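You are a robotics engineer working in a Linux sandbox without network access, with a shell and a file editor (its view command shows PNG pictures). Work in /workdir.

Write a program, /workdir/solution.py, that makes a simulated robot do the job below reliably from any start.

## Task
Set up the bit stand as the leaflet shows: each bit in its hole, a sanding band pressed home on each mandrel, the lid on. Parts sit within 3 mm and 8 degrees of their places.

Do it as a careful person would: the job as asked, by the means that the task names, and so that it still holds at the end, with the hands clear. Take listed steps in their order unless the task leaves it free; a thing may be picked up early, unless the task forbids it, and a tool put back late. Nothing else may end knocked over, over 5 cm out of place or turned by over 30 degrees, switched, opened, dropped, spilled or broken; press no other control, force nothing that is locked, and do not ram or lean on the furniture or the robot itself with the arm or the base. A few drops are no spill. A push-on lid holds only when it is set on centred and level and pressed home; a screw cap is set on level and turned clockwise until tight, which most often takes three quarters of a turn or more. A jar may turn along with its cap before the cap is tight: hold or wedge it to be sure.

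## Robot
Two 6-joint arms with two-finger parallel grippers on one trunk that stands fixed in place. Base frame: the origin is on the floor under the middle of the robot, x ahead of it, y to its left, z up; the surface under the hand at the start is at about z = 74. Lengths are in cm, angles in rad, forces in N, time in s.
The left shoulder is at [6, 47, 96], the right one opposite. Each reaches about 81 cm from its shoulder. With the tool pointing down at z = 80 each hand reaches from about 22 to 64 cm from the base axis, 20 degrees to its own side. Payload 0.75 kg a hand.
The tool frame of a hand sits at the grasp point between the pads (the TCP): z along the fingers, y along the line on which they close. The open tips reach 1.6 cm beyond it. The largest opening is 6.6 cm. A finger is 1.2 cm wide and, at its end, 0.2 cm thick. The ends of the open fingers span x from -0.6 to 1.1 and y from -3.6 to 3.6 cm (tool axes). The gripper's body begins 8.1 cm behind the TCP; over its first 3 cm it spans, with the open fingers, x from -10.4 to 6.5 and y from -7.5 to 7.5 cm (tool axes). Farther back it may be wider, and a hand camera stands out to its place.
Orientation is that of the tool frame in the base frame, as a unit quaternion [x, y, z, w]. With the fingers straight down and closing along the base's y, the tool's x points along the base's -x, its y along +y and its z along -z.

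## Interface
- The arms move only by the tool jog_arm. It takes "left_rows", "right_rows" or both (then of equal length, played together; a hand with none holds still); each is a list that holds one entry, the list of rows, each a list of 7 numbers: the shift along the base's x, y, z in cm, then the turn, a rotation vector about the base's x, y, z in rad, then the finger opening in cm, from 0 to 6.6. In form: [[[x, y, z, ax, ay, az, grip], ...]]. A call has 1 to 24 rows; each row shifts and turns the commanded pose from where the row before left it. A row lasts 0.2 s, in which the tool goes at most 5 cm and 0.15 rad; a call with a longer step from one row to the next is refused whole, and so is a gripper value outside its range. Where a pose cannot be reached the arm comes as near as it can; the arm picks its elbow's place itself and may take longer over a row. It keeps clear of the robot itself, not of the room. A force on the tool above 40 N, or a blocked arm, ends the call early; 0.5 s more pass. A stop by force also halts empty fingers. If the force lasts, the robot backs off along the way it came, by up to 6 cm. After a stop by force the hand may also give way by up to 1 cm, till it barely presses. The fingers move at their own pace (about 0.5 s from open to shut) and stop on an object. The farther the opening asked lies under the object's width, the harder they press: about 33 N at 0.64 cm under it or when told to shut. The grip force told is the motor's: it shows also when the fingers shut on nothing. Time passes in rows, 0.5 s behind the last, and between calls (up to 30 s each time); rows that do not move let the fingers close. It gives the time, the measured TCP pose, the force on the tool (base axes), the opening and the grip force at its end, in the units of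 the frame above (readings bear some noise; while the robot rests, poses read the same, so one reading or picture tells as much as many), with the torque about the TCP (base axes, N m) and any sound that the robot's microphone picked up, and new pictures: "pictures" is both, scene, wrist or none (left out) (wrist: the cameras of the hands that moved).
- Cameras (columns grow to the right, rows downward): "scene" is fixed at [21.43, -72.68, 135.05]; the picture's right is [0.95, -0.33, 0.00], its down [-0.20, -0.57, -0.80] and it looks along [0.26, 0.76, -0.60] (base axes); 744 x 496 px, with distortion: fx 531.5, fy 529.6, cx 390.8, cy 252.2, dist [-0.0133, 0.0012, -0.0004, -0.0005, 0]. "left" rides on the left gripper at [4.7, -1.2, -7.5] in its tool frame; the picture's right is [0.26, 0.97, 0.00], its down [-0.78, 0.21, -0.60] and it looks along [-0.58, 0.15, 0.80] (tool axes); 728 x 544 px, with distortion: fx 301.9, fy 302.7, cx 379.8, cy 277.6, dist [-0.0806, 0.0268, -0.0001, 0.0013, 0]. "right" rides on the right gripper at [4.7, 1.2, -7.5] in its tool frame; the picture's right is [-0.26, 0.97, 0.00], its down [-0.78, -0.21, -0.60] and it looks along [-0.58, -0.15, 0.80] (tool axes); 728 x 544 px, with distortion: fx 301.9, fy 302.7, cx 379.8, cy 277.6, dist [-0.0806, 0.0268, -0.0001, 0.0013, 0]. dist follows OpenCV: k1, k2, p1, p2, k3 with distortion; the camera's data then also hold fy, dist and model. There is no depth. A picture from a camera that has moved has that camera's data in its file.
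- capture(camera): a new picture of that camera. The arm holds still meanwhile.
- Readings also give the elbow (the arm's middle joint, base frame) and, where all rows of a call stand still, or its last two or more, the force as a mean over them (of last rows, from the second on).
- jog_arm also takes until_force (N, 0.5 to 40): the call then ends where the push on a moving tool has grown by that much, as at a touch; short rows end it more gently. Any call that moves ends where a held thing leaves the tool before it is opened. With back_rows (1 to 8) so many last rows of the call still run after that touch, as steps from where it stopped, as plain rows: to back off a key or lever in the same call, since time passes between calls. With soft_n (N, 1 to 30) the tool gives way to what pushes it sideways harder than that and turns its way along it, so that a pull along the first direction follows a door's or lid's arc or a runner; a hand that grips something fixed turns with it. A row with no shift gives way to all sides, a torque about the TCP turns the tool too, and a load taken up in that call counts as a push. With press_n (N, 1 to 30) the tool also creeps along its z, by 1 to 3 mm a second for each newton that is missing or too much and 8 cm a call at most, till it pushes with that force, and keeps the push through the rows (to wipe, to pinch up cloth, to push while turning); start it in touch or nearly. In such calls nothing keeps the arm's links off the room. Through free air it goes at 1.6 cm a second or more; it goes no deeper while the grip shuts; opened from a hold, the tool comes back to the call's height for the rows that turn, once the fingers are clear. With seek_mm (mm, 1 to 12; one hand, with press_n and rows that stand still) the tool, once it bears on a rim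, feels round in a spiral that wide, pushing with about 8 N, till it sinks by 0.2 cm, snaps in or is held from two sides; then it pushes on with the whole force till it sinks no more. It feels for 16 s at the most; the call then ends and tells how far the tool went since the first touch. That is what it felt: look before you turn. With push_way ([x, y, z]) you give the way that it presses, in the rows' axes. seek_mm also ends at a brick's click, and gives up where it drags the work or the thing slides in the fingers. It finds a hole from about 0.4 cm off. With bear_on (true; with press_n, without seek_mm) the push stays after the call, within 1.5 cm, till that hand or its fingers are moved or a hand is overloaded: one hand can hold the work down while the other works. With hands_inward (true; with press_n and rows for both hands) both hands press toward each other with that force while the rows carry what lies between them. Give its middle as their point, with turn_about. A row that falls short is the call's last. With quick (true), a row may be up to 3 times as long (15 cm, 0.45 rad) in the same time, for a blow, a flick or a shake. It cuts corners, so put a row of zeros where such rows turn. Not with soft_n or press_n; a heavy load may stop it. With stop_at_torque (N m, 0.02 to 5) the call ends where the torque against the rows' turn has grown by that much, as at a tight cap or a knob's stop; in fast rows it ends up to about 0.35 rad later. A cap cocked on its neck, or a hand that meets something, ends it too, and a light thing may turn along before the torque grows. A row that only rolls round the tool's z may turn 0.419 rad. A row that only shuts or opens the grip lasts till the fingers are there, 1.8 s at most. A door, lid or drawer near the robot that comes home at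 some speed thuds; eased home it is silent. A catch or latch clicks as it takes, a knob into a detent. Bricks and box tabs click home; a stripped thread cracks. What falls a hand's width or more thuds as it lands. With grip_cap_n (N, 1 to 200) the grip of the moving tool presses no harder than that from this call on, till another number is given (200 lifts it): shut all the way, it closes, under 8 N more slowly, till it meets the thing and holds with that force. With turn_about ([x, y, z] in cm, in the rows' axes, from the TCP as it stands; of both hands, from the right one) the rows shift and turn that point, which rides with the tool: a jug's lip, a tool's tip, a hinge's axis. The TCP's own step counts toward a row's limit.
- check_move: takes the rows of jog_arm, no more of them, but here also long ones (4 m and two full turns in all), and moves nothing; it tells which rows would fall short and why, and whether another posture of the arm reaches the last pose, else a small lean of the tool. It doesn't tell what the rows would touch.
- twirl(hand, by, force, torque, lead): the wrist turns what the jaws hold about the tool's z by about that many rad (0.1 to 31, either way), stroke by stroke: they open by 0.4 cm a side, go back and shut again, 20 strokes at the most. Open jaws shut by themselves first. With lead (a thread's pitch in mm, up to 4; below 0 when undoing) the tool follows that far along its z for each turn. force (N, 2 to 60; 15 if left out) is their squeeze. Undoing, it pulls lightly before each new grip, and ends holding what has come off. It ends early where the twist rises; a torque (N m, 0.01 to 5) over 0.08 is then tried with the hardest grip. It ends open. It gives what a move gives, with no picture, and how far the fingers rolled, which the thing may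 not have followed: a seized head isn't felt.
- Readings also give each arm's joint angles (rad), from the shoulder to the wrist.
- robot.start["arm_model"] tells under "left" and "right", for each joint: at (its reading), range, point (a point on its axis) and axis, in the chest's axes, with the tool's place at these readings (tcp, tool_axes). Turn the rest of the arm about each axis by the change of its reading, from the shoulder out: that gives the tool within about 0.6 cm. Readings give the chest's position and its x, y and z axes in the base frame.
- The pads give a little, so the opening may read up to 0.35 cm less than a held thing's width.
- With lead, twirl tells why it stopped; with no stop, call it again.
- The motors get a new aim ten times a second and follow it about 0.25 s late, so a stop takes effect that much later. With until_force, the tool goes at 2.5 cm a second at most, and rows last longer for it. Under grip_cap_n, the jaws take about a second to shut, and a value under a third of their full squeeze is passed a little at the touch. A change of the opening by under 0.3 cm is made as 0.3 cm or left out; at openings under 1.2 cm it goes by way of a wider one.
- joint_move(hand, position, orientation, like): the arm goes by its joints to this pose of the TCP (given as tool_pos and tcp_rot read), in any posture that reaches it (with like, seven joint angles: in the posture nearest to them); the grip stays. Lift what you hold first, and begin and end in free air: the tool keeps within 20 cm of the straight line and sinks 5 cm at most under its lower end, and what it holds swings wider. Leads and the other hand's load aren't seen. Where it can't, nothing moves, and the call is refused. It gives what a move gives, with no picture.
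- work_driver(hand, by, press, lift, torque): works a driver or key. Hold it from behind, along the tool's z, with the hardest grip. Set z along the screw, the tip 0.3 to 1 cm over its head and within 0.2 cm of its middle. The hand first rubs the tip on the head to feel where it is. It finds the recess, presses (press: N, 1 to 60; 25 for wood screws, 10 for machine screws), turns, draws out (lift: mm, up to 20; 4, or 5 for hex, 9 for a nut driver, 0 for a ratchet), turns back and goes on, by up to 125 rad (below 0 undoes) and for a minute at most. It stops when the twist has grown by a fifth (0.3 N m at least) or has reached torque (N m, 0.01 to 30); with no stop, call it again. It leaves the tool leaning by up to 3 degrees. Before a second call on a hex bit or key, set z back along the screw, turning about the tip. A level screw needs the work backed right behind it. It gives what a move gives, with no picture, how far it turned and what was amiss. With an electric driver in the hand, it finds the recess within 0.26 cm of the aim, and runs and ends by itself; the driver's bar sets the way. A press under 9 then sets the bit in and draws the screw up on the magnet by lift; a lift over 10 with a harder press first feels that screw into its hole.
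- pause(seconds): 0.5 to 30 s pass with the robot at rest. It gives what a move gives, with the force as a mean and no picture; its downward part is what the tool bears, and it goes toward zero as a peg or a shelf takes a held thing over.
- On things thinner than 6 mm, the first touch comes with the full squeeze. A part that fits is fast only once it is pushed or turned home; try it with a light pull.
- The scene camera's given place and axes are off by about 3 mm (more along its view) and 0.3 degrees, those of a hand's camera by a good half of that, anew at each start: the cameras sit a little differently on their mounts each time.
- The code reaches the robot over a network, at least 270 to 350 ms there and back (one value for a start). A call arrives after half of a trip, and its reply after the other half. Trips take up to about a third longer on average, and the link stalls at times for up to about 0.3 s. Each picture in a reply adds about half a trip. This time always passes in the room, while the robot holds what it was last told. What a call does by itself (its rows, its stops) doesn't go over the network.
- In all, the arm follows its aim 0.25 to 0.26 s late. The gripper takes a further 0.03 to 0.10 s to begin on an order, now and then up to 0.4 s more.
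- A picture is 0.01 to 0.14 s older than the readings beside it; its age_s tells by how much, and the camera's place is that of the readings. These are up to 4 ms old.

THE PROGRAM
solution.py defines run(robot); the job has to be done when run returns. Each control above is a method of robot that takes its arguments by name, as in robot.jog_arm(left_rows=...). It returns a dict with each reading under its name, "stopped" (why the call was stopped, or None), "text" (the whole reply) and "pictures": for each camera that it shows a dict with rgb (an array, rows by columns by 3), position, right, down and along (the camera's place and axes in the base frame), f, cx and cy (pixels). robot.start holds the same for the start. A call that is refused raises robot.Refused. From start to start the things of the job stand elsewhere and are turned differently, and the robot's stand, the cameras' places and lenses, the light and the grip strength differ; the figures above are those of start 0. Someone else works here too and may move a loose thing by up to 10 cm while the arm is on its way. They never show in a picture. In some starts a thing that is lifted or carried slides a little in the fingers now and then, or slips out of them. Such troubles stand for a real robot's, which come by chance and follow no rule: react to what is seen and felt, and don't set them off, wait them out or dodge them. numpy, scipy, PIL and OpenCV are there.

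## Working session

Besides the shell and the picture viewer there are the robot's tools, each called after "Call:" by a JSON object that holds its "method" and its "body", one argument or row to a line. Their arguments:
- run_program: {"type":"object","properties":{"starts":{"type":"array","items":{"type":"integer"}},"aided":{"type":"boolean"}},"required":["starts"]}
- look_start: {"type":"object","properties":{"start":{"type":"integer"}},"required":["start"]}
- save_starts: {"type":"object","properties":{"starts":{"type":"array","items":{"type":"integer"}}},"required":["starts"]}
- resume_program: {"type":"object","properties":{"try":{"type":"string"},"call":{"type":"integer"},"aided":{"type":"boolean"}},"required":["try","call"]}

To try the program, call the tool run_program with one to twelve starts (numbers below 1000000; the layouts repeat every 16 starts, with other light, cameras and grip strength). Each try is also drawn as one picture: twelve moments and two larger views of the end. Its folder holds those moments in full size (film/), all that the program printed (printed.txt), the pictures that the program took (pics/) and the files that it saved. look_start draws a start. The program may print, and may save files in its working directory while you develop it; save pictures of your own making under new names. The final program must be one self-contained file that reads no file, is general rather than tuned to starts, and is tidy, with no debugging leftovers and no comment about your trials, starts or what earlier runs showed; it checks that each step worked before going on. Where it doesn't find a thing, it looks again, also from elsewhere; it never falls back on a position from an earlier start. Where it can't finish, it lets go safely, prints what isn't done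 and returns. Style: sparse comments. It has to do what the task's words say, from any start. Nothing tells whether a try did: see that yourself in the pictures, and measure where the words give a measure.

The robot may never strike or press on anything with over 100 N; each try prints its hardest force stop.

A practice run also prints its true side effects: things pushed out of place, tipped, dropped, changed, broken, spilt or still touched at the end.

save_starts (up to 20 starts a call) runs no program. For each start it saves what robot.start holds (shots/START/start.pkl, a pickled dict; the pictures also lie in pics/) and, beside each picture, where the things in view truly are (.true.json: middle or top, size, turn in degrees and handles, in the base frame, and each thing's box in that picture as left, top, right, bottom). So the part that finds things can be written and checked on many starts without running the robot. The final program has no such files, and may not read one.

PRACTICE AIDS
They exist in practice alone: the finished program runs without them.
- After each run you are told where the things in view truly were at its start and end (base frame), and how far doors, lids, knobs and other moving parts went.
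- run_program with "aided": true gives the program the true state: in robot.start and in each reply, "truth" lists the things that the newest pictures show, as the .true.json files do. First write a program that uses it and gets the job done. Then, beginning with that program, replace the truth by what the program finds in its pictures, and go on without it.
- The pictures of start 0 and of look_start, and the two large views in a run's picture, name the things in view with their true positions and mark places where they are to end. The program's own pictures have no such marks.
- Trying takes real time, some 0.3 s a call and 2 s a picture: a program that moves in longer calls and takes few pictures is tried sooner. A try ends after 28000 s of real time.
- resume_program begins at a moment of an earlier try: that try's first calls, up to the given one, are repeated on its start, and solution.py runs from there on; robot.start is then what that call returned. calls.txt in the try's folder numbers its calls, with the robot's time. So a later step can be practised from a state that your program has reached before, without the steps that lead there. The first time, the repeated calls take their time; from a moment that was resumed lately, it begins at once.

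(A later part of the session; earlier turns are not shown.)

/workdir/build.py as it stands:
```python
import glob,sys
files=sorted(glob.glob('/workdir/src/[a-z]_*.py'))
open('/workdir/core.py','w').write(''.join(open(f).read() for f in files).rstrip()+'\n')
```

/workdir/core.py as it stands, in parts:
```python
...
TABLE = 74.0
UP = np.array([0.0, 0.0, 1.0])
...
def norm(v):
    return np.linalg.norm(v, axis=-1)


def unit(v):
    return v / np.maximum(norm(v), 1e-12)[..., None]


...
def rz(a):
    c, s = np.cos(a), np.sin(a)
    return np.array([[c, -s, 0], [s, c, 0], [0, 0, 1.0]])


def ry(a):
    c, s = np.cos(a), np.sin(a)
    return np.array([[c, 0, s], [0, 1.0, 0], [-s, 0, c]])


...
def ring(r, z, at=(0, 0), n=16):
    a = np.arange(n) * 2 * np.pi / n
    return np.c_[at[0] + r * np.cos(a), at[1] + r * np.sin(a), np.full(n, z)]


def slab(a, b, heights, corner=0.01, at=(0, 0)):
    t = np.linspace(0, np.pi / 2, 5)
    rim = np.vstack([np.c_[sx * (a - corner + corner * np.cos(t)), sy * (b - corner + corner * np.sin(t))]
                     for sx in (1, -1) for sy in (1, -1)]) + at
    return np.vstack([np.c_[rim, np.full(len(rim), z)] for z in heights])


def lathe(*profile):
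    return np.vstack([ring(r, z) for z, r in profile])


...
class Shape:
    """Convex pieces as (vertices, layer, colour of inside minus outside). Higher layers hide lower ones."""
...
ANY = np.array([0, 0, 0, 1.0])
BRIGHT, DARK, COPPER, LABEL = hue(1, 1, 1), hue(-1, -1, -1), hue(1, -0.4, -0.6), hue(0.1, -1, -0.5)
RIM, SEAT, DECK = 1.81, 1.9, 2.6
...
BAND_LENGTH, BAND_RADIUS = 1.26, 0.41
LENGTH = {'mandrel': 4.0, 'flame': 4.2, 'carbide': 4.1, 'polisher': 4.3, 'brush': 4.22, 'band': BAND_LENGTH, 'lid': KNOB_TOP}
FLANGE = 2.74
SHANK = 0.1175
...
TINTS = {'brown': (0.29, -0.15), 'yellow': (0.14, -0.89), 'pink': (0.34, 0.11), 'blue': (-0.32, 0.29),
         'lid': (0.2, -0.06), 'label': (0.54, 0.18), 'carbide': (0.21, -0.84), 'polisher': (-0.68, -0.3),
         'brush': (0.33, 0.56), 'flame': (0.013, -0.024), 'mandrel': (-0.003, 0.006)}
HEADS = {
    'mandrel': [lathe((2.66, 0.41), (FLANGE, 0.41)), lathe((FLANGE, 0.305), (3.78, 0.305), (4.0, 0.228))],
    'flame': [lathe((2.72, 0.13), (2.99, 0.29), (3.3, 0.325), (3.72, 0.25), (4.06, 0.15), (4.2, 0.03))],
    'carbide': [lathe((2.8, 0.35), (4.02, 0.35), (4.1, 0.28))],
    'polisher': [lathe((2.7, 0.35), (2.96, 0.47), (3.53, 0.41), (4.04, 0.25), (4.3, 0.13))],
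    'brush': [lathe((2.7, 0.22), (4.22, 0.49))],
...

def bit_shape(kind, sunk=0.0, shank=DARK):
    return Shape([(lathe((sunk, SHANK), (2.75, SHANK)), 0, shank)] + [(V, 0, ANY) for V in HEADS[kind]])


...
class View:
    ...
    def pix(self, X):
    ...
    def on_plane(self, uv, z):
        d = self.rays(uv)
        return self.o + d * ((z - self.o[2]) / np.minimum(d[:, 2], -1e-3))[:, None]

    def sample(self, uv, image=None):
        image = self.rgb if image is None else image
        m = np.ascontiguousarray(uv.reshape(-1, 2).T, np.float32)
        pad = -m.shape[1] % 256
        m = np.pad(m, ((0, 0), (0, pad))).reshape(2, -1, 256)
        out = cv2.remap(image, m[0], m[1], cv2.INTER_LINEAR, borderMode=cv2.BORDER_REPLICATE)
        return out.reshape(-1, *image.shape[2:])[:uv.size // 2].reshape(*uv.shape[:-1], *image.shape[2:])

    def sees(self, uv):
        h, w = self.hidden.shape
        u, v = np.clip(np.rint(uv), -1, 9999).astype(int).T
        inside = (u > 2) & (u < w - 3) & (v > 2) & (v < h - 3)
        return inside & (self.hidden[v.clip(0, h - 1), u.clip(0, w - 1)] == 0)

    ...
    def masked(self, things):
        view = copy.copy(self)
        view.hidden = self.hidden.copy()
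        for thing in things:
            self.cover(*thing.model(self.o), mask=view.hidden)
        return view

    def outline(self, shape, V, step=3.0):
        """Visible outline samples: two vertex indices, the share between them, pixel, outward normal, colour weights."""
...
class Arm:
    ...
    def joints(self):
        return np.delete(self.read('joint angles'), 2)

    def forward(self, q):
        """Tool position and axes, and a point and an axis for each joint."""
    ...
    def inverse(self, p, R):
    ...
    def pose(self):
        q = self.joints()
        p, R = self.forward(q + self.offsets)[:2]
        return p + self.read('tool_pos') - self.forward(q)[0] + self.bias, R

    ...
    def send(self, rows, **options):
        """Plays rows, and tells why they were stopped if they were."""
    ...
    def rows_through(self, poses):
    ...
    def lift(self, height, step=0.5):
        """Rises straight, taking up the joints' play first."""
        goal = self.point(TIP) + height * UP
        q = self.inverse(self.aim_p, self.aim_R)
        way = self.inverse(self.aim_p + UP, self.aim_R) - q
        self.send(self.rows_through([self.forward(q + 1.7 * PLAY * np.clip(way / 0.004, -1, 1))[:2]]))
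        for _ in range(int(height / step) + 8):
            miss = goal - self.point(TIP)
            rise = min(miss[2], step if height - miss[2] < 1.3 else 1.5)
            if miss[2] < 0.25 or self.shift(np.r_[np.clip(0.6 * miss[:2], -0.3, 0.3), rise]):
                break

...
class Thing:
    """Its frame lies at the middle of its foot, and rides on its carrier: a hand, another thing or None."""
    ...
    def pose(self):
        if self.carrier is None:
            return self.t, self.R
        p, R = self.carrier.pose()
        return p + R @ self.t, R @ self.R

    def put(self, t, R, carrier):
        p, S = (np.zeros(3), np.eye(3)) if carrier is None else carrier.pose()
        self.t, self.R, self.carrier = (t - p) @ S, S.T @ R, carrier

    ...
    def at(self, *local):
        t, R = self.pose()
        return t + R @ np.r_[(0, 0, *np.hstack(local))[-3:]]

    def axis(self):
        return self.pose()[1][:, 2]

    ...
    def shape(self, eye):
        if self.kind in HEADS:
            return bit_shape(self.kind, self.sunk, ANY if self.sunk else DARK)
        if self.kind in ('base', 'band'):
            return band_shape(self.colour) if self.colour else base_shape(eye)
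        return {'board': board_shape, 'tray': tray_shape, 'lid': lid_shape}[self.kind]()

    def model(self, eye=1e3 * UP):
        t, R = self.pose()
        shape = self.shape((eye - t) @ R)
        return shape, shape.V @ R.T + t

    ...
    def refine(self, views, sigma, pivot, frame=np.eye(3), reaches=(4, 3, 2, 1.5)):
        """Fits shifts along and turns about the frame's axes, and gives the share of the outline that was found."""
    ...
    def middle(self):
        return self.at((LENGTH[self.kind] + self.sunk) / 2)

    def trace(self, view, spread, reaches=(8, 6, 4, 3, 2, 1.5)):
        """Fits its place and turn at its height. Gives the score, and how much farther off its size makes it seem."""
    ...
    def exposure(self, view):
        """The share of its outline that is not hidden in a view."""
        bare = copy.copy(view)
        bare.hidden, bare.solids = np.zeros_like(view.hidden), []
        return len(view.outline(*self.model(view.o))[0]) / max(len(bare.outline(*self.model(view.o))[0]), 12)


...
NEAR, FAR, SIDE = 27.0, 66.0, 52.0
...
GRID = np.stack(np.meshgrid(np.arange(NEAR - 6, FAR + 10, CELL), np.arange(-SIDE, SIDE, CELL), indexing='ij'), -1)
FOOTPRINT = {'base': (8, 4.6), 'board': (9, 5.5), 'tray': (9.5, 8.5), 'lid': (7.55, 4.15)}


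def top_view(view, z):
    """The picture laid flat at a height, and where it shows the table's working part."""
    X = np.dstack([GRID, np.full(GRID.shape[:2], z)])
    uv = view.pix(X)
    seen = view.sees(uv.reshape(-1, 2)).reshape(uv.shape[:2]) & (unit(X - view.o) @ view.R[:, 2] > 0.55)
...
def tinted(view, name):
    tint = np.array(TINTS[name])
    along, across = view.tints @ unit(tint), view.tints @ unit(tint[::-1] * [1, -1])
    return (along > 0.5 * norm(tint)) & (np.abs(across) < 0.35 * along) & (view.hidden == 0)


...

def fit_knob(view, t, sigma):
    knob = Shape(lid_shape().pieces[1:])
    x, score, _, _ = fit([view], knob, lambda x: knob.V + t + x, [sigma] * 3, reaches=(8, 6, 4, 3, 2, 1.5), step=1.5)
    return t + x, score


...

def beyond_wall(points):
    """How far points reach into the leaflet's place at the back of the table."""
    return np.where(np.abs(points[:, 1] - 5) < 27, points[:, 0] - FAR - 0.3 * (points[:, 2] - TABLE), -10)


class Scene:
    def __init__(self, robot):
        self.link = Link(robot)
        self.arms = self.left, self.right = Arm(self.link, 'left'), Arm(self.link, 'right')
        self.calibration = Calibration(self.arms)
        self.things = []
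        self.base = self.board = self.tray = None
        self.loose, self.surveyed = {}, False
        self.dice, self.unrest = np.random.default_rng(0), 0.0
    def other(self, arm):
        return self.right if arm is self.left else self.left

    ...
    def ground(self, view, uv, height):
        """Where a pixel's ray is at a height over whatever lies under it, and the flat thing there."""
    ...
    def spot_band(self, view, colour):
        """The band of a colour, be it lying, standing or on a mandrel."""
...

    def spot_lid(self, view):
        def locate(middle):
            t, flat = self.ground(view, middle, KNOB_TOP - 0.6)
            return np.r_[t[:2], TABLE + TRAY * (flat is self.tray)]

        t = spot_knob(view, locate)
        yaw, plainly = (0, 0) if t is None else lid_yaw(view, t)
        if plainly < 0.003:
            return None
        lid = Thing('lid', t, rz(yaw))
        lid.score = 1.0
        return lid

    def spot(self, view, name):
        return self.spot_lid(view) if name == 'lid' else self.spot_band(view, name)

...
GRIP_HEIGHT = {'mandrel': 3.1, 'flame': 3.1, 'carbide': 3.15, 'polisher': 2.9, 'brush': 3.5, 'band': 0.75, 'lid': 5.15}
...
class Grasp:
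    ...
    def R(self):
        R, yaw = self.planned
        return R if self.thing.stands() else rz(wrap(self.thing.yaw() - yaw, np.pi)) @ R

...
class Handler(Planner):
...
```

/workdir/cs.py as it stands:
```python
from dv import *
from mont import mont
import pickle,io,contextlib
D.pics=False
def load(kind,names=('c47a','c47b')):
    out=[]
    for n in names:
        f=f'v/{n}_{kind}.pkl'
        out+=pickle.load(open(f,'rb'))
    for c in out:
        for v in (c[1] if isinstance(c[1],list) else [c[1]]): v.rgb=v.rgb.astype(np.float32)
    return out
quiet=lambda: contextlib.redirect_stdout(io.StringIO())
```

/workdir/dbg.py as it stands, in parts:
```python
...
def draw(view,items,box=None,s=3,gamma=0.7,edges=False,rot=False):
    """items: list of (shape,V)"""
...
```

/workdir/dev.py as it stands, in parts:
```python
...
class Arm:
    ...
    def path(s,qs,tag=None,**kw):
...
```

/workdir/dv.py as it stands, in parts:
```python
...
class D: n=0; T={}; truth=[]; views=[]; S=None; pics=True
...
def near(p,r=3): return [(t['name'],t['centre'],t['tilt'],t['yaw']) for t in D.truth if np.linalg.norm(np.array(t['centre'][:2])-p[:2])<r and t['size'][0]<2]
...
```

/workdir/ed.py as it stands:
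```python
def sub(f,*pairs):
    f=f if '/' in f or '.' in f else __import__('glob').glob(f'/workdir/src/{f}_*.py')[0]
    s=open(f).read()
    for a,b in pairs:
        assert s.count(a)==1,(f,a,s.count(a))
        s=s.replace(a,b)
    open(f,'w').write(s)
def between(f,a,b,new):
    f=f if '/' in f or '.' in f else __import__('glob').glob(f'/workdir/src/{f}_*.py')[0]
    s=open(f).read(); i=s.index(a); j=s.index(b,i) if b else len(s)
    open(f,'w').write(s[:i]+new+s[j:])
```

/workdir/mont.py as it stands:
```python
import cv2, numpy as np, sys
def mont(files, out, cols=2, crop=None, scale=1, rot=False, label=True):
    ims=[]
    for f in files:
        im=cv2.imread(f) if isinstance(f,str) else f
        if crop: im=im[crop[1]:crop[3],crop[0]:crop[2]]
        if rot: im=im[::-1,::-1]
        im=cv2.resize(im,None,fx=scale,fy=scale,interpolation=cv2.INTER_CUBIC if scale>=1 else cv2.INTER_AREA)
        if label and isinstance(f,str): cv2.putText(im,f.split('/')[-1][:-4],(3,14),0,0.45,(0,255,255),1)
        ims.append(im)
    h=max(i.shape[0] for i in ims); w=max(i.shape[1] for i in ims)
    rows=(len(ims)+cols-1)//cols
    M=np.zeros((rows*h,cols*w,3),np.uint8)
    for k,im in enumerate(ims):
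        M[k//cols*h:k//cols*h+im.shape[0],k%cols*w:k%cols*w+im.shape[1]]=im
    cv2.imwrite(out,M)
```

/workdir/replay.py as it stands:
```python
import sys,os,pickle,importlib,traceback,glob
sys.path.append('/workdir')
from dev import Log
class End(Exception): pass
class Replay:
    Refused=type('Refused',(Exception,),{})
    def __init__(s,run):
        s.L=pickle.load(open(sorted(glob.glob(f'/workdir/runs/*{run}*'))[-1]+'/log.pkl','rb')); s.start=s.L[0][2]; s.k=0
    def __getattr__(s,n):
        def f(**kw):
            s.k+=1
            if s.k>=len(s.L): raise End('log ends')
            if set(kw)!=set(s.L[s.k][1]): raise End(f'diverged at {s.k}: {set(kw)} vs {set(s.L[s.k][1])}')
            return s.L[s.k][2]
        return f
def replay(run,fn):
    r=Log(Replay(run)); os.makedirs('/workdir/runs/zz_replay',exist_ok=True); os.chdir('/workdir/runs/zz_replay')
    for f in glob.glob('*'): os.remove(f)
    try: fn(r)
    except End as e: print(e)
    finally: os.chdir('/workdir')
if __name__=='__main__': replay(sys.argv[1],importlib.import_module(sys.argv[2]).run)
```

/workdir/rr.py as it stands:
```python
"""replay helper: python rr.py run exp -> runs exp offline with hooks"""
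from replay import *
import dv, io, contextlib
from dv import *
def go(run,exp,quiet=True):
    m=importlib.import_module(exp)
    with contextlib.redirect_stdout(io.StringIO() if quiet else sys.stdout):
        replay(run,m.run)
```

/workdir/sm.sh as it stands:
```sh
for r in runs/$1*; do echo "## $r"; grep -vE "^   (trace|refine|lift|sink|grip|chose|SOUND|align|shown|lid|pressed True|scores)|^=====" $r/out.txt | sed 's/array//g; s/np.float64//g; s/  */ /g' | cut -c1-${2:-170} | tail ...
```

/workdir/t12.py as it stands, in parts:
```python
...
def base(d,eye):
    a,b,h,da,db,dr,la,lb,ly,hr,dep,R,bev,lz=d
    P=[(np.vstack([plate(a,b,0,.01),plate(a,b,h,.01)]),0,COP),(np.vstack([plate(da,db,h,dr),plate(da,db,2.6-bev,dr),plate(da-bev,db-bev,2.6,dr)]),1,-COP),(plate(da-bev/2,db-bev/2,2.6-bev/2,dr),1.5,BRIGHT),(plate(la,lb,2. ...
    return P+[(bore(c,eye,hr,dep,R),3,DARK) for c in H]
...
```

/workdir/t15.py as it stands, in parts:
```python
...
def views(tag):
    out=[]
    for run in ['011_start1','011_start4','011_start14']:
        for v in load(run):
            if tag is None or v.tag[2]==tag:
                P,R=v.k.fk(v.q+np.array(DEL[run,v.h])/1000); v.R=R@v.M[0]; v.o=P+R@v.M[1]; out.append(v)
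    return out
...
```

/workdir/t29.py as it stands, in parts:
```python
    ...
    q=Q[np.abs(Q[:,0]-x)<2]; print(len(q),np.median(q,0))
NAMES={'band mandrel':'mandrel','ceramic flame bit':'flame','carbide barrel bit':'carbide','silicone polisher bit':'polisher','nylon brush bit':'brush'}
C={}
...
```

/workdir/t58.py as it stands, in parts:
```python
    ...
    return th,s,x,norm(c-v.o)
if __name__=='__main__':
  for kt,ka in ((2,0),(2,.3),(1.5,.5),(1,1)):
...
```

```bash
cd /workdir && python - <<'E'
from ed import *
sub('d',('''        q = self.inverse(self.aim_p, self.aim_R)
        way = self.inverse(self.aim_p + UP, self.aim_R) - q
        self.send(self.rows_through([self.forward(q + 1.7 * PLAY * np.clip(way / 0.004, -1, 1))[:2]]))
''','''        q, shoulder = self.inverse(self.aim_p, self.aim_R), self.joints()[1]
        q += 1.7 * PLAY * np.clip((self.inverse(self.aim_p + UP, self.aim_R) - q) / 0.004, -1, 1)
        for _ in range(9):
            if self.send(self.rows_through([self.forward(q)[:2]])) or self.joints()[1] < shoulder - 0.0012:
                break
            q[1] -= 0.004
'''))
E
sed -n '/call 245$/,+32p' runs/048_start4/out.txt | sed 's/array//g; s/np.float64//g; s/  */ /g' | cut -c1-150 | tail -28; python - <<'E'
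import sys; sys.path.append('/workdir')
from mont import *
import glob
d='/workdir/runs/048_start4/'
fs=[glob.glob(d+'d%03d*'%k)[0] for k in (21,22,23,24,25,26,27,28,29)]
ims=[cv2.imread(f) for f in fs]; ims=[cv2.resize(i,None,fx=300/i.shape[0],fy=300/i.shape[0]) for i in ims]
mont(ims,'/workdir/v/a.png',3)
E
```

```text
 grip 0 {'grip_cap_n': 12} 0.5 13.9
 grip 0 {'grip_cap_n': 200} 0.46 32.7
 lift 2.2 [-0.74 -0.83 22.36]
 refine mandrel 0.73 axis [-0.04 0.02 1. ] t [1.35 0.05 4.15] ('R', ([-0.33, -0.01, -0.94]), 'w', 0.46, 'true', [([50.6, 4.6, 80.9], 2)]) #21
 lift 0.7 [ 2.6 -1.67 6.4 ]
 sink True [-0.12 0.12 0.07] push 0.4 calls 9
 refine mandrel 0.64 axis [-0.04 0.04 1. ] t [1.38 0.03 3.99] ('R', ([-0.3 , -0.02, -0.95]), 'w', 0.46, 'true', [([50.6, 4.4, 79.8], 1)]) #22
 lift 1.5 [ 0.12 -1.25 12.77]
 lift 0.7 [-0.44 -0.35 5.24]
 sink True [ 0.09 0.27 -1.71] push -0.1 calls 15
 refine mandrel 0.64 axis [-0.01 0.01 1. ] t [1.34 0.04 4.09] ('R', ([-0.31, -0.02, -0.95]), 'w', 0.46, 'true', [([50.7, 4.4, 79.4], 2)]) #23
 sink True [-0.11 0.6 0.32] push 0.1 calls 8
 sink True [-0.2 0.43 -1.88] push 1.3 calls 9
 refine mandrel 0.59 axis [-0.11 0.09 0.99] t [1.04 0.08 3.99] ('R', ([-0.2 , -0.04, -0.98]), 'w', 0.46, 'true', [([50.7, 4.4, 77.8], 1)]) #24
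 lift 2.7 [-0.7 0.18 25.96]
 lift 0.7 [ 1.22 -1.43 4.54]
 sink True [ 3.07 -5.33 -1.75] push -3.5 calls 1
 refine mandrel 0.53 axis [-0.13 0.2 0.97] t [ 0.31 -0.12 3.84] ('R', ([ 0.03, 0.01, -1. ]), 'w', 0.46, 'true', [([51.0, 3.8, 79.4], 8)]) #25
 lift 1.5 [ 1.95 -1.5 16.56]
 lift 0.7 [-23.84 23.15 16.22]
 sink True [-0.34 0.96 -1.46] push -0.6 calls 11
 refine mandrel 0.34 axis [-0.25 0.26 0.93] t [-0.25 -0.07 3.57] ('R', ([ 0.21, -0.02, -0.98]), 'w', 0.46, 'true', [([50.4, 5.0, 79.2], 10)]) #26
 lift 1.5 [-7.17 6.71 19.23]
 lift 1.0 [-66.56 63.06 11.04]
 sink True [-54.07 52.8 -0.99] push -1.2 calls 5
 refine mandrel 0.40 axis [-0.15 0.18 0.97] t [-0.22 -0.11 3.58] ('R', ([ 0.19, -0. , -0.98]), 'w', 0.46, 'true', [([44.8, 10.3, 79.0], 16)]) #27
 lift 1.5 [-9.2 8.76 19.01]
 lift 1.1 [-42.27 39.57 12.03]
```

View /workdir/v/a.png

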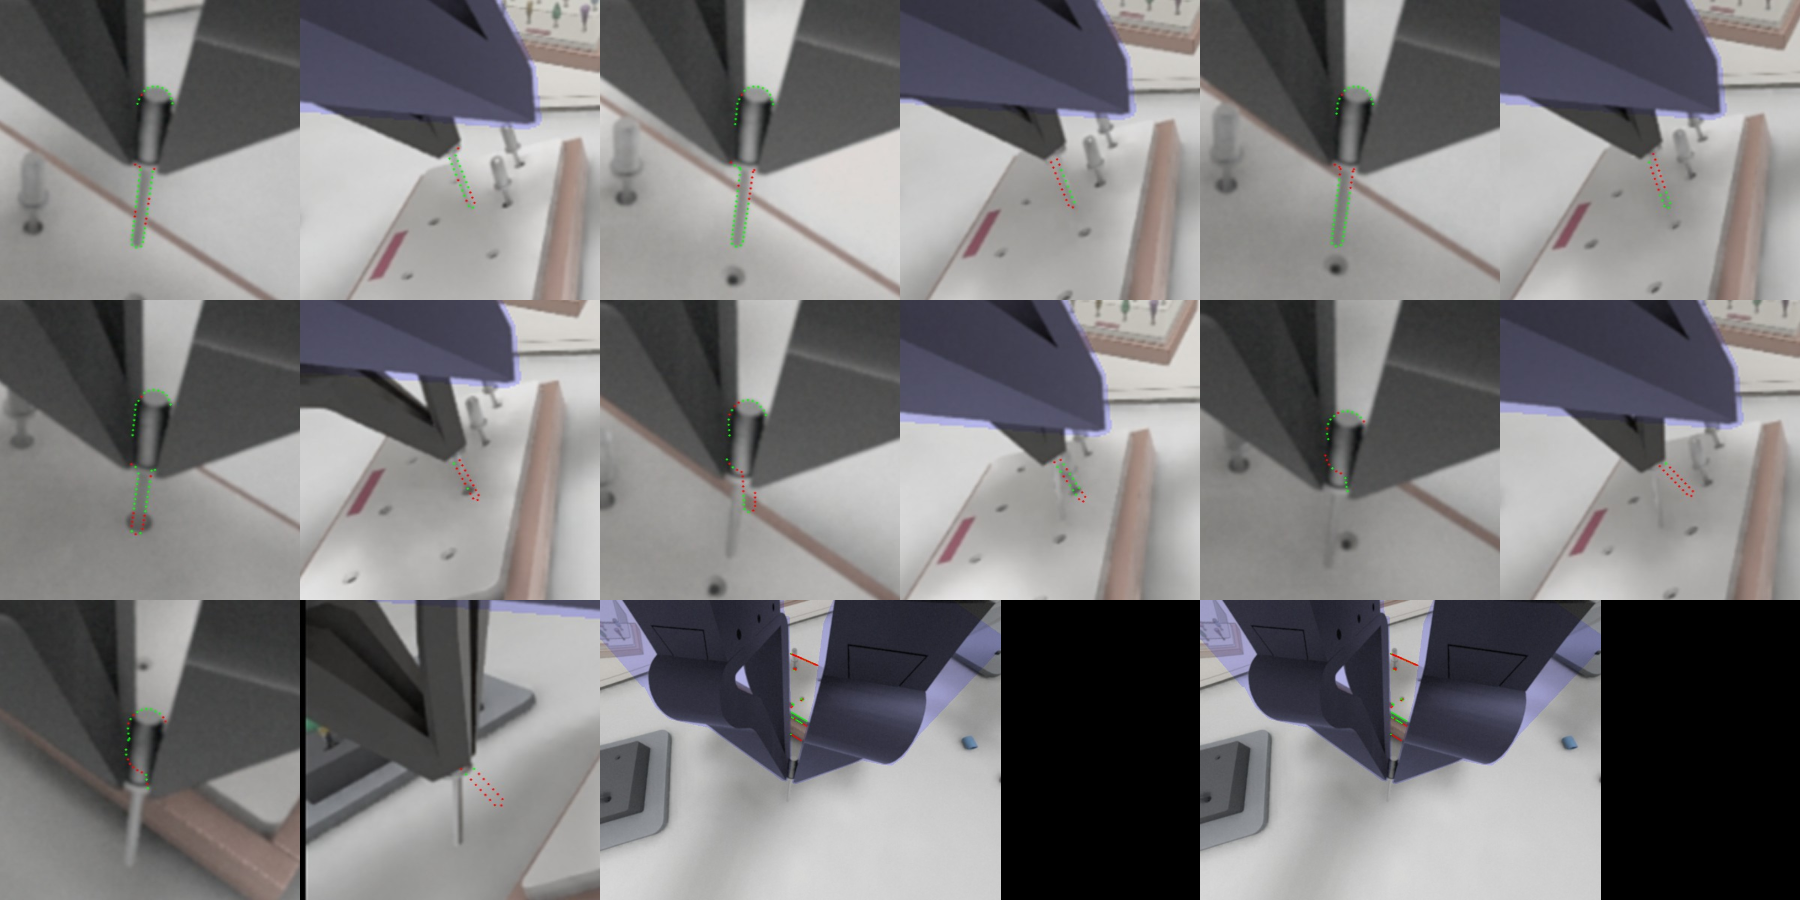

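```bash
cd /workdir && mkdir -p cores && cp core.py cores/core048.py && cat > dump.py <<'E'
from rr import *
import core
D.pics=False
cases={'hold':[],'slot':[],'base':[]}
def slim(v):
    v=copy.copy(v); side=v.arm.side; v.arm=None; v.side=side; v.__dict__.pop('tints',None); v.rgb=np.uint8(np.clip(v.rgb*.8+.5,0,255)); return v
def free(th):
    t=copy.copy(th); t.put(*th.pose(),None); return t
run=None; picks=[0]
_r=Thing.refine
def r(th,views,sigma,*a,**k):
    if list(sigma)==[0.03, 0.03, 0.01, 0.03, 0.03, 0]: cases['slot'].append((run,slim(views[0]),free(th)))
    return _r(th,views,sigma,*a,**k)
Thing.refine=r
_p=Handler.pick
def p(S,g): picks[0]+=1; return _p(S,g)
Handler.pick=p
_m=Handler.measure_hold
def m(arm,views):
    th=arm.held
    if th.kind!='band' and sum(c[5]==picks[0] for c in cases['hold'])<7: cases['hold'].append((run,[slim(v) for v in views],free(th),arm.pose(),near(th.at(LENGTH[th.kind]/2),1.5),picks[0],D.S.base.pose()))
    return _m(arm,views)
Handler.measure_hold=staticmethod(m)
for run in sys.argv[2:]:
    try: go(run,'exp20')
    except Exception as e: print(repr(e))
    print(run,{k:len(v) for k,v in cases.items()})
for k,v in cases.items(): pickle.dump(v,open('/workdir/v/'+sys.argv[1]+'_'+k+'.pkl','wb'))
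E
sed -i 's/v.rgb=v.rgb.astype(np.float32)/v.rgb=v.rgb.astype(np.float32)\/np.float32(.8 if v.rgb.dtype==np.uint8 else 1)/' cs.py; (python dump.py c48a 048_start2 048_start4 > v/o1.txt 2>&1 &) ; python dump.py c48b 048_start6 048_start7 048_start5 | tail -1; sleep 45; tail -1 v/o1.txt; free -g | head -2
```

```text
048_start5 {'hold': 91, 'slot': 20, 'base': 0}
               total        used        free      shared  buff/cache   available
Mem:               3           1           1           0           1           2
```

```bash
cd /workdir && cat v/o1.txt | tail -1; cat > t67.py <<'E'
from cs import *
import core,dv,sys
C=[]
for n in ('c48a','c48b'): C+=[(*c[:5],(n,c[5]),c[6]) for c in pickle.load(open(f'v/{n}_hold.pkl','rb'))]
class A:
    def __init__(s,P): s.P=P
    def pose(s): return s.P
def views(c,deck=True):
    out=[]
    for v in c[1]:
        v=copy.copy(v); v.rgb=v.rgb.astype(np.float32)/np.float32(.8)
        if deck: t,R=c[6]; v.solids=v.solids+[ConvexHull(slab(7.15,3.75,(0,DECK-.05))@R.T+t).equations]
        out.append(v)
    return out
_bs=core.bit_shape
def evaluate(f,show=False):
    G={}; ims=[]
    for k,c in enumerate(C):
        run,vs,th,P,T,g,B=c; th=copy.copy(th); a=A(P); th.put(*th.pose(),a); a.held=th
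        if g in G: th.t,th.R=G[g][0][:2]
        if norm(th.at(0)[:2]-B[0][:2])>9: continue
        vs=views(c)
        with quiet(): s=f(a,vs)
        G.setdefault(g,[]).append((th.t,th.R,s,np.degrees(np.arccos(th.axis()[2]))-(T[-1][2] if T else np.nan),k,th.kind))
    dt=[];da=[];sc=[];w=[]
    for g,L in G.items():
        t=np.array([l[0] for l in L]); z=np.array([l[1][:,2] for l in L]); e=norm(t-np.median(t,0))*10
        dt+=list(e); da+=list(norm(z-np.median(z,0))*57.3); sc+=[l[2] for l in L]; w+=[(round(x,1),l[4],l[5][:3]) for x,l in zip(e,L)]
    print('foot mm',np.percentile(dt,[50,90,97,100]),'axis deg',np.percentile(da,[50,90,97,100]),'score',np.percentile(sc,[0,10,50]),[(float(a),b,c) for a,b,c in sorted(w)[-4:]])
def local(reaches,sig=[0.15, 0.03, 0.15, 0.04, 0.1, 0.04]):
    return lambda arm,vs: arm.held.refine(vs,sig,GRIP_HEIGHT[arm.held.kind],arm.pose()[1],reaches)
if __name__=='__main__':
  for name,w in (('D1',DARK),('D2.5',2.5*DARK),('D2+A.7',2*DARK+.7*ANY),('A2',2*ANY),('D4',4*DARK)):
    core.bit_shape=lambda kind,sunk=0,shank=None:_bs(kind,sunk,w)
    print(name,end=' '); evaluate(local((4,3,2,1.5)))
E
python t67.py
```

```text
Traceback (most recent call last):
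  File "/workdir/t67.py", line 4, in <module>
    for n in ('c48a','c48b'): C+=[(*c[:5],(n,c[5]),c[6]) for c in pickle.load(open(f'v/{n}_hold.pkl','rb'))]
                                                                              ~~~~^^^^^^^^^^^^^^^^^^^^^^^^
FileNotFoundError: [Errno 2] No such file or directory: 'v/c48a_hold.pkl'
```

```bash
cd /workdir && pgrep -af dump.py; cat v/o1.txt; python dump.py c48a 048_start2 048_start4 | tail -1; python t67.py
```

```text
048_start4 {'hold': 48, 'slot': 11, 'base': 0}
D1 foot mm [0.31 1.52 2.59 4.91] axis deg [0.37 2.44 4.4  8.86] score [0.41 0.59 0.74] [(3.1, 120, 'bru'), (3.3, 10, 'man'), (4.5, 78, 'pol'), (4.9, 29, 'pol')]
D2.5 foot mm [0.35 1.51 2.62 4.68] axis deg [0.39 2.65 3.67 8.48] score [0.49 0.62 0.76] [(2.9, 10, 'man'), (3.0, 120, 'bru'), (4.5, 78, 'pol'), (4.7, 29, 'pol')]
D2+A.7 foot mm [0.35 1.53 2.56 4.63] axis deg [0.4  2.68 3.51 8.48] score [0.49 0.62 0.76] [(2.9, 10, 'man'), (2.9, 120, 'bru'), (4.5, 78, 'pol'), (4.6, 29, 'pol')]
A2 foot mm [0.29 1.17 1.72 3.35] axis deg [0.44 2.15 3.18 7.23] score [0.37 0.71 0.84] [(1.7, 111, 'pol'), (1.8, 52, 'man'), (2.0, 82, 'pol'), (3.4, 29, 'pol')]
D4 foot mm [0.37 1.56 2.78 4.71] axis deg [0.36 2.85 5.07 8.59] score [0.43 0.63 0.76] [(2.8, 120, 'bru'), (3.5, 9, 'man'), (4.5, 78, 'pol'), (4.7, 29, 'pol')]
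```

```bash
cd /workdir && cat > t68.py <<'E'
from t67 import *
import t67
for name,w in (('A2',2*ANY),('A3',3*ANY),('A2D.5',2*ANY+.5*DARK)):
  for re in ((4,3,2,1.5),(3,2,1.5,1.5),(6,4,3,2,1.5)):
    core.bit_shape=lambda kind,sunk=0,shank=None:t67._bs(kind,sunk,w)
    print(name,re,end=' '); evaluate(local(re))
core.bit_shape=lambda kind,sunk=0,shank=None:t67._bs(kind,sunk,2*ANY); ims=[]
for k in (27,28,29,30,76,78,52,111):
    run,vs,th,P,T,g,B=C[k]; th=copy.copy(th); a=A(P); th.put(*th.pose(),a); a.held=th; vs=views(C[k])
    with quiet(): s=local((4,3,2,1.5))(a,vs)
    im=np.hstack([dbg.draw(v,[th.model(v.o)],b,115/b,rot=True,gamma=1.3) for v,b in zip(vs,(80,45))]); cv2.putText(im,'%d %s %.2f %.1f %s'%(k,g[1],s,np.degrees(np.arccos(th.axis()[2])),T[-1][2]),(3,14),0,.5,(0,255,255)); ims.append(im)
mont(ims,'v/a.png',4)
E
python t68.py
```

```text
A2 (4, 3, 2, 1.5) foot mm [0.29 1.17 1.72 3.35] axis deg [0.44 2.15 3.18 7.23] score [0.37 0.71 0.84] [(1.7, 111, 'pol'), (1.8, 52, 'man'), (2.0, 82, 'pol'), (3.4, 29, 'pol')]
A2 (3, 2, 1.5, 1.5) foot mm [0.29 1.09 1.69 1.82] axis deg [0.39 2.12 3.37 5.24] score [0.38 0.72 0.83] [(1.7, 54, 'man'), (1.7, 111, 'pol'), (1.8, 8, 'man'), (1.8, 29, 'pol')]
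A2 (6, 4, 3, 2, 1.5) foot mm [0.28 1.33 2.16 4.69] axis deg [0.44 2.2  3.77 9.17] score [0.53 0.71 0.84] [(2.3, 78, 'pol'), (2.3, 100, 'man'), (2.4, 10, 'man'), (4.7, 29, 'pol')]
A3 (4, 3, 2, 1.5) foot mm [0.27 1.19 1.74 3.26] axis deg [0.44 2.24 3.24 6.71] score [0.41 0.73 0.85] [(1.8, 52, 'man'), (1.8, 78, 'pol'), (1.9, 82, 'pol'), (3.3, 29, 'pol')]
A3 (3, 2, 1.5, 1.5) foot mm [0.29 1.09 1.63 3.17] axis deg [0.42 1.98 3.28 7.3 ] score [0.41 0.73 0.84] [(1.6, 111, 'pol'), (1.8, 54, 'man'), (1.8, 78, 'pol'), (3.2, 29, 'pol')]
A3 (6, 4, 3, 2, 1.5) foot mm [0.26 1.14 1.74 3.4 ] axis deg [0.4  2.04 3.59 6.97] score [0.64 0.74 0.84] [(1.8, 54, 'man'), (2.3, 82, 'pol'), (3.4, 29, 'pol'), (3.4, 78, 'pol')]
A2D.5 (4, 3, 2, 1.5) foot mm [0.26 1.28 1.73 4.2 ] axis deg [0.41 2.71 3.59 8.14] score [0.54 0.71 0.84] [(1.8, 52, 'man'), (1.9, 82, 'pol'), (2.4, 100, 'man'), (4.2, 29, 'pol')]
A2D.5 (3, 2, 1.5, 1.5) foot mm [0.27 1.22 1.73 3.39] axis deg [0.45 2.02 3.31 6.84] score [0.38 0.7  0.84] [(1.8, 8, 'man'), (1.8, 52, 'man'), (2.0, 82, 'pol'), (3.4, 29, 'pol')]
A2D.5 (6, 4, 3, 2, 1.5) foot mm [0.28 1.31 2.39 3.69] axis deg [0.38 2.64 4.28 7.79] score [0.65 0.72 0.84] [(3.0, 29, 'pol'), (3.6, 78, 'pol'), (3.7, 8, 'man'), (3.7, 10, 'man')]Traceback (most recent call last):
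  File "/workdir/t68.py", line 11, in <module>
    im=np.hstack([dbg.draw(v,[th.model(v.o)],b,115/b,rot=True,gamma=1.3) for v,b in zip(vs,(80,45))]); cv2.putText(im,'%d %s %.2f %.1f %s'%(k,g[1],s,np.degrees(np.arccos(th.axis()[2])),T[-1][2]),(3,14),0,.5,(0,255,255)); ims.append(im)
    return _nx.concatenate(arrs, 1, dtype=dtype, casting=casting)
           ~~~~~~~~~~~~~~~^^^^^^^^^^^^^^^^^^^^^^^^^^^^^^^^^^^^^^^
ValueError: all the input array dimensions except for the concatenation axis must match exactly, but along dimension 0, the array at index 0 has size 230 and the array at index 1 has size 229
```

View /workdir/v/a.png

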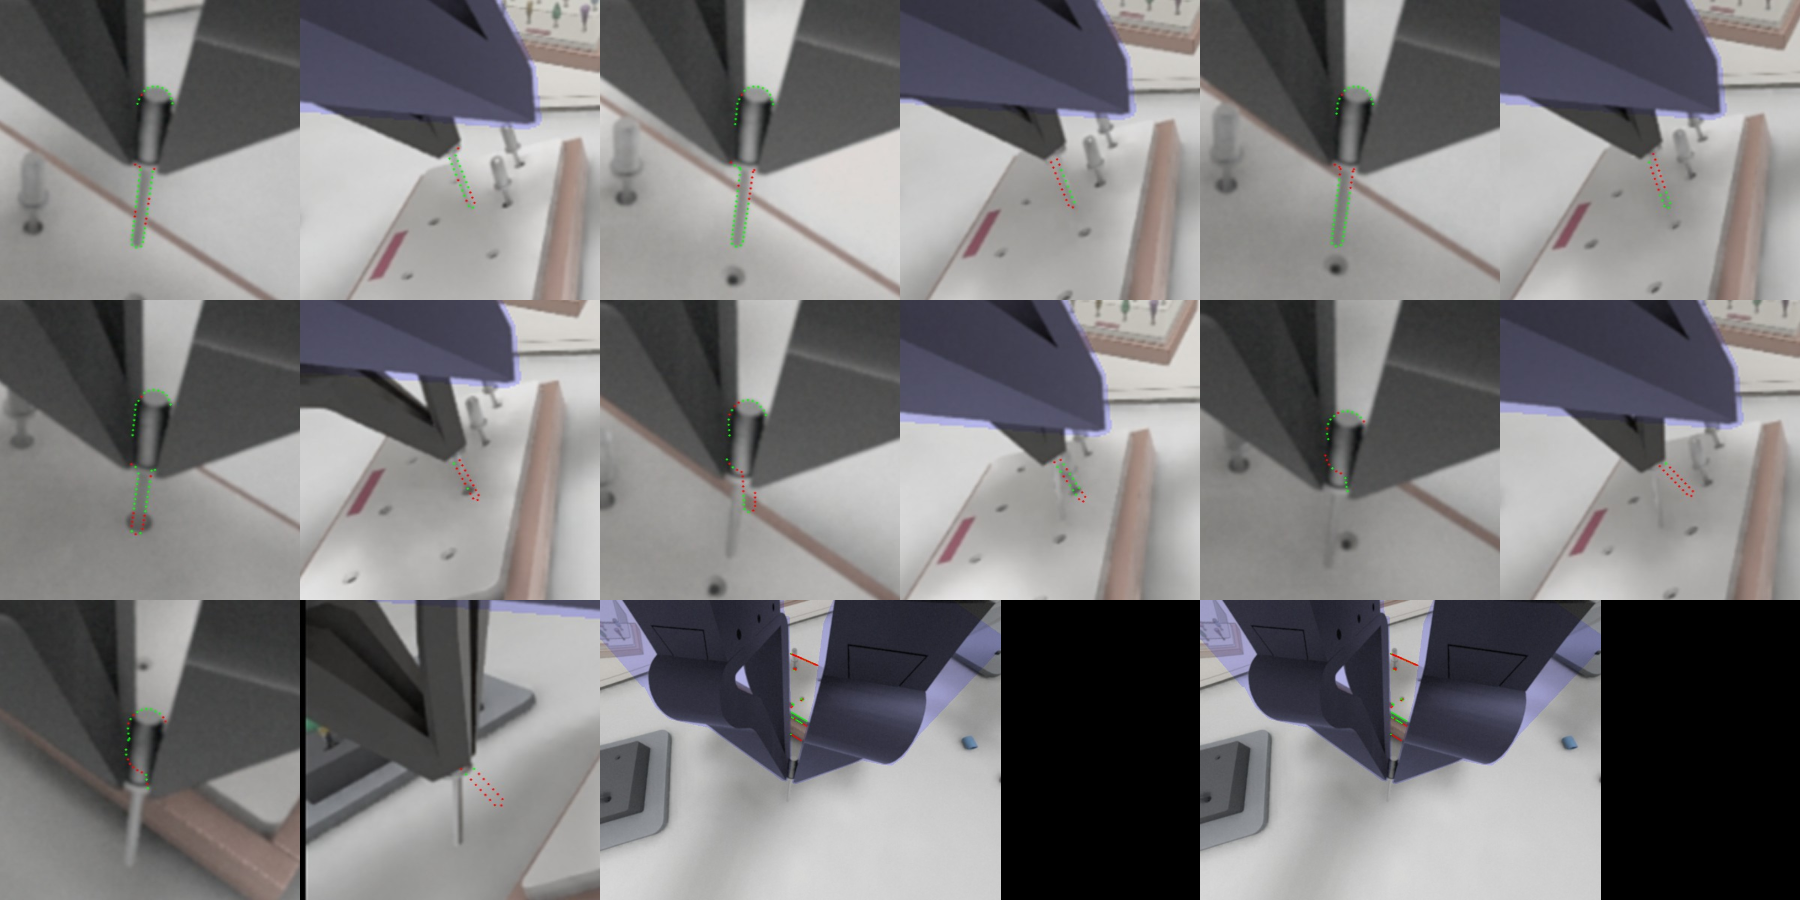

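```bash
cd /workdir && python - <<'E'
from ed import *
sub('b',("def bit_shape(kind, sunk=0.0, shank=DARK):\n    return Shape([(lathe((sunk, SHANK), (2.75, SHANK)), 0, shank)] + [(V, 0, ANY) for V in HEADS[kind]])",
 "def bit_shape(kind, sunk):\n    return Shape([(lathe((sunk, SHANK), (2.75, SHANK)), 0, 3 * ANY)] + [(V, 0, 2 * ANY) for V in HEADS[kind]])"))
sub('e',("bit_shape(self.kind, self.sunk, ANY if self.sunk else DARK)","bit_shape(self.kind, self.sunk)"))
E
python build.py; cat > t69.py <<'E'
from cs import *
KIND={'ceramic':'flame','carbide':'carbide','silicone':'polisher','nylon':'brush','band m':'mandrel'}
def data(run):
    S,*_=pickle.load(open(f'runs/{run}/dropped.pkl','rb')); V=pickle.load(open(f'runs/{run}/views.pkl','rb'))
    for v,T in V: v.rgb=v.rgb.astype(np.float32)
    S.dice=np.random.default_rng(0); D.S=S
    return S,V
def bits(T): return [(k,np.array(t['centre']),t) for t in T for n,k in KIND.items() if t['name'].startswith(n) and t['tilt']>45]
if __name__=='__main__':
  ims=[]
  for run in ('048_start1','048_start3'):
    S,V=data(run); seen={}
    for v,T in V:
        for k,c,t in bits(T):
            uv=v.pix(c)
            if v.sees(uv[None])[0] and seen.setdefault(tuple(c),0)<2:
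                seen[tuple(c)]+=1; u,w=np.rint(uv).astype(int); im=dbg.draw(v,[],(u-40,w-40,u+40,w+40),2.2,gamma=1.2); cv2.putText(im,'%s %.0f t%d'%(k[:4],norm(c-v.o),t['tilt']),(3,14),0,.5,(0,0,255)); ims.append(im)
  mont(ims,'v/a.png',10)
E
python t69.py
```

```text
(no output)
```

View /workdir/v/a.png

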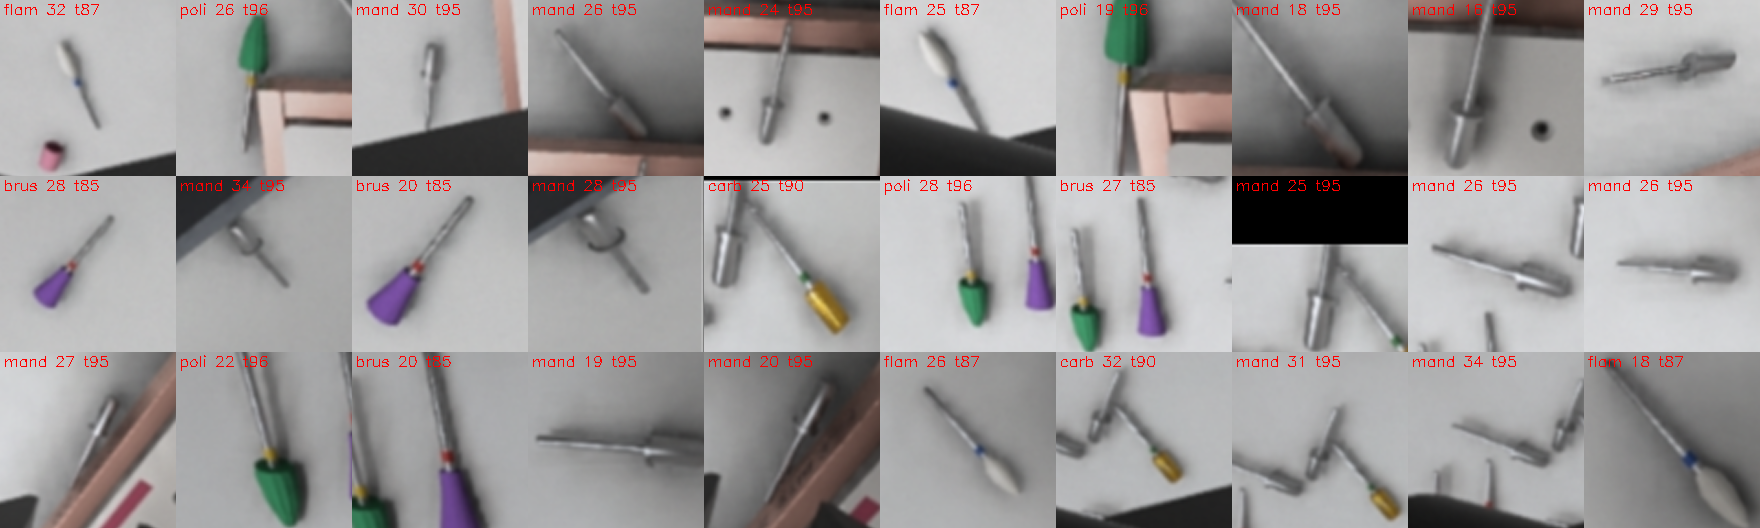

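```bash
cd /workdir && python - <<'E'
from ed import *
sub('b',("\n\ndef bit_shape","""
# How a bit lies: the height of its axis at the foot, and its slope.
REST = {'mandrel': (0.67, -0.097), 'flame': (0.12, 0.06), 'carbide': (0.35, 0), 'polisher': (0.78, -0.105), 'brush': (0.12, 0.088)}


def bit_shape"""))
sub('f',("def fit_knob","""def lying_bit(kind, middle, yaw, carrier=None):
    \"\"\"A bit that lies over a point of a surface.\"\"\"
    height, slope = REST[kind]
    R = rz(yaw) @ ry(np.pi / 2 - slope)
    return Thing(kind, middle - R[:, 2] * [1, 1, 0] * LENGTH[kind] / 2 + height * UP, R, carrier)


def bit_marks(view, kind, count=8):
    \"\"\"Pixels and turns at which a view has fine detail in the shape of a lying bit.\"\"\"
    s = np.arange(-24, 24, 0.1)
    X = np.stack(np.meshgrid(s, s, [0], indexing='ij'), -1)[:, :, 0] + view.on_plane(view.c * [1, 0.7], TABLE + 0.4)
    uv = view.pix(X)
    rgb, seen = view.sample(uv), view.sees(uv.reshape(-1, 2)).reshape(uv.shape[:2]) & (unit(X - view.o) @ view.R[:, 2] > 0.55)
    smooth = cv2.medianBlur(np.uint8(np.clip(rgb, 0, 255)), 21).astype(np.float32)
    detail = np.float32(np.clip(norm(rgb - smooth) / (smooth.mean(-1) + 40) / 0.3, 0, 1) * seen * (beyond_wall(X) < 3))
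    if norm(np.array(TINTS[kind])) > 0.1:
        head = view.sample(uv, np.float32(tinted(view, kind)))
    else:
        head = detail
    yaws, scores = np.arange(0, 2 * np.pi, np.pi / 24), []
    for yaw in yaws:
        shape, V = lying_bit(kind, np.zeros(3), yaw).model()
        zones = [cv2.fillConvexPoly(np.zeros((61, 61), np.float32), cv2.convexHull(np.int32(np.rint(part[:, 1::-1] * 10 + 30))), 1)
                 for part in np.split(V, shape.first[1:2])]
        zones.append(cv2.dilate(sum(zones), np.ones((13, 13))).clip(0, 1) - cv2.dilate(sum(zones), np.ones((5, 5))).clip(0, 1))
        shank, crown, around = (cv2.filter2D(image, -1, zone / zone.sum()) for image, zone in zip((detail, head, detail), zones))
        scores.append(np.sqrt(np.maximum(shank * crown, 0)) - around)
    best, turns = np.max(scores, 0), yaws[np.argmax(scores, 0)]
    peaks = np.argwhere((best > 0.15) & (best >= cv2.dilate(best, np.ones((9, 9)))))
    return [(uv[i, j], turns[i, j], best[i, j]) for i, j in sorted(peaks, key=lambda k: -best[tuple(k)])[:count]]


def fit_knob"""),
("FOOTPRINT = {'base': (8, 4.6), 'board': (9, 5.5), 'tray': (9.5, 8.5), 'lid': (7.55, 4.15)}\n","""FOOTPRINT = {'base': (8, 4.6), 'board': (9, 5.5), 'tray': (9.5, 8.5), 'lid': (7.55, 4.15)}


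def beyond_wall(points):
    \"\"\"How far points reach into the leaflet's place at the back of the table.\"\"\"
    return np.where(np.abs(points[..., 1] - 5) < 27, points[..., 0] - FAR - 0.3 * (points[..., 2] - TABLE), -10)
"""))
between('g','def beyond_wall','class Scene','')
sub('g',("    def spot_lid(self","""    def spot_bit(self, view, kind):
        view, found = view.masked([t for t in self.things if t.kind not in FOOTPRINT and t is not self.loose.get(kind)]), []
        for pixel, yaw, mark in bit_marks(view, kind):
            point, flat = self.ground(view, pixel, 0.4)
            for way in (yaw, yaw + np.pi):
                bit = lying_bit(kind, point - 0.4 * UP, way, flat)
                bit.score, depth = bit.trace(view, 0.2, (4, 3, 2, 1.5, 1.5))
                found.append(((bit.score + mark - 0.1 * abs(depth)) * min(bit.exposure(view) + 0.2, 1), bit))
        merit, bit = max(found, key=lambda f: f[0], default=(0, None))
        if bit: bit.merit = merit
        return bit if merit > 0.0 else None

    def spot_lid(self"""),
("        return self.spot_lid(view) if name == 'lid' else self.spot_band(view, name)","        return self.spot_lid(view) if name == 'lid' else self.spot_bit(view, name) if name in HEADS else self.spot_band(view, name)"))
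sub('e',('''        bare = copy.copy(view)
        bare.hidden, bare.solids = np.zeros_like(view.hidden), []
        return len(view.outline(*self.model(view.o))[0]) / max(len(bare.outline(*self.model(view.o))[0]), 12)
''','''        bare, (shape, V) = copy.copy(view), self.model(view.o)
        bare.solids, bare.sees = [], lambda uv: np.ones(len(uv), bool)
        return len(view.outline(shape, V)[0]) / max(len(bare.outline(shape, V)[0]), 12)
'''))
E
python build.py; cat > t70.py <<'E'
from t69 import *
import time
ims=[]
for run in sys.argv[1:]:
    S,V=data(run); allb={tuple(c):(k,c,t) for v,T in V for k,c,t in bits(T)}
    for kind in HEADS:
        hit=[];miss=[];false=[];other=[]
        for v,T in V:
            with quiet(): b=S.spot_bit(v,kind)
            vis=[c for k,c,t in allb.values() if k==kind and v.sees(v.pix(c+ring(2,0))).all() and norm(c-v.o)<38]
            on=[k for k,c,t in allb.values() if b and norm((b.middle()-c)[:2])<1.5]
            if kind in on: hit.append('%.2f/%.2f'%(b.merit,b.score))
            elif on: other.append('%.2f'%b.merit)
            elif b: false.append('%.2f'%b.merit)
            if vis and kind not in on and not on: miss.append(1)
            if b and (kind in on and (b.merit<1.05 or len(hit)==1) or not on and b.merit>.8):
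                im=dbg.draw(v,[b.model(v.o)],40,2,gamma=1.2); cv2.putText(im,'%s %.2f %.2f'%(kind[:4],b.merit,b.score),(3,14),0,.5,(255,0,0)); ims.append(im)
        print(run[-1],kind,'hit',*sorted(hit)[:6],len(hit),'miss',len(miss),'false',*sorted(false)[-4:],'other',*sorted(other)[-2:])
mont(ims[:33],'v/a.png',11)
E
sed -i '1a import sys' t70.py; time python t70.py 048_start1 048_start3
```

```text
1 mandrel hit 1.15/0.48 1.26/0.64 1.47/0.88 1.51/0.74 1.52/0.73 1.57/0.81 7 miss 6 false 1.41 1.41 1.42 1.50 other 1.54 1.55
1 flame hit 1.58/0.71 1.64/0.80 2 miss 1 false 1.46 1.48 1.49 1.50 other 1.63 1.66
1 carbide hit 0 miss 0 false other
1 polisher hit 0.98/0.52 0.99/0.59 1.14/0.64 1.15/0.56 1.15/0.65 1.18/0.62 8 miss 0 false 0.80 other
1 brush hit 0.72/0.93 1.47/0.72 1.63/0.90 1.73/0.95 1.73/0.96 5 miss 0 false other
3 mandrel hit 1.20/0.53 1.49/0.64 1.49/0.68 1.50/0.76 1.52/0.66 1.55/0.65 7 miss 6 false 1.43 1.46 1.47 1.51 other 1.55
3 flame hit 0 miss 1 false 1.52 1.53 1.53 1.59 other 1.57 1.62
3 carbide hit 1.10/0.59 1.10/0.68 1.11/0.66 1.19/0.78 1.22/0.74 1.24/0.68 6 miss 0 false 0.62 other
3 polisher hit 1.05/0.61 1.16/0.48 1.28/0.66 1.34/0.63 1.40/0.75 5 miss 0 false other
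3 brush hit 1.17/0.44 1.26/0.52 1.35/0.60 1.37/0.88 1.52/0.75 5 miss 0 false 0.70 other
real	4m49.728s
user	4m42.437s
sys	0m9.876s
```

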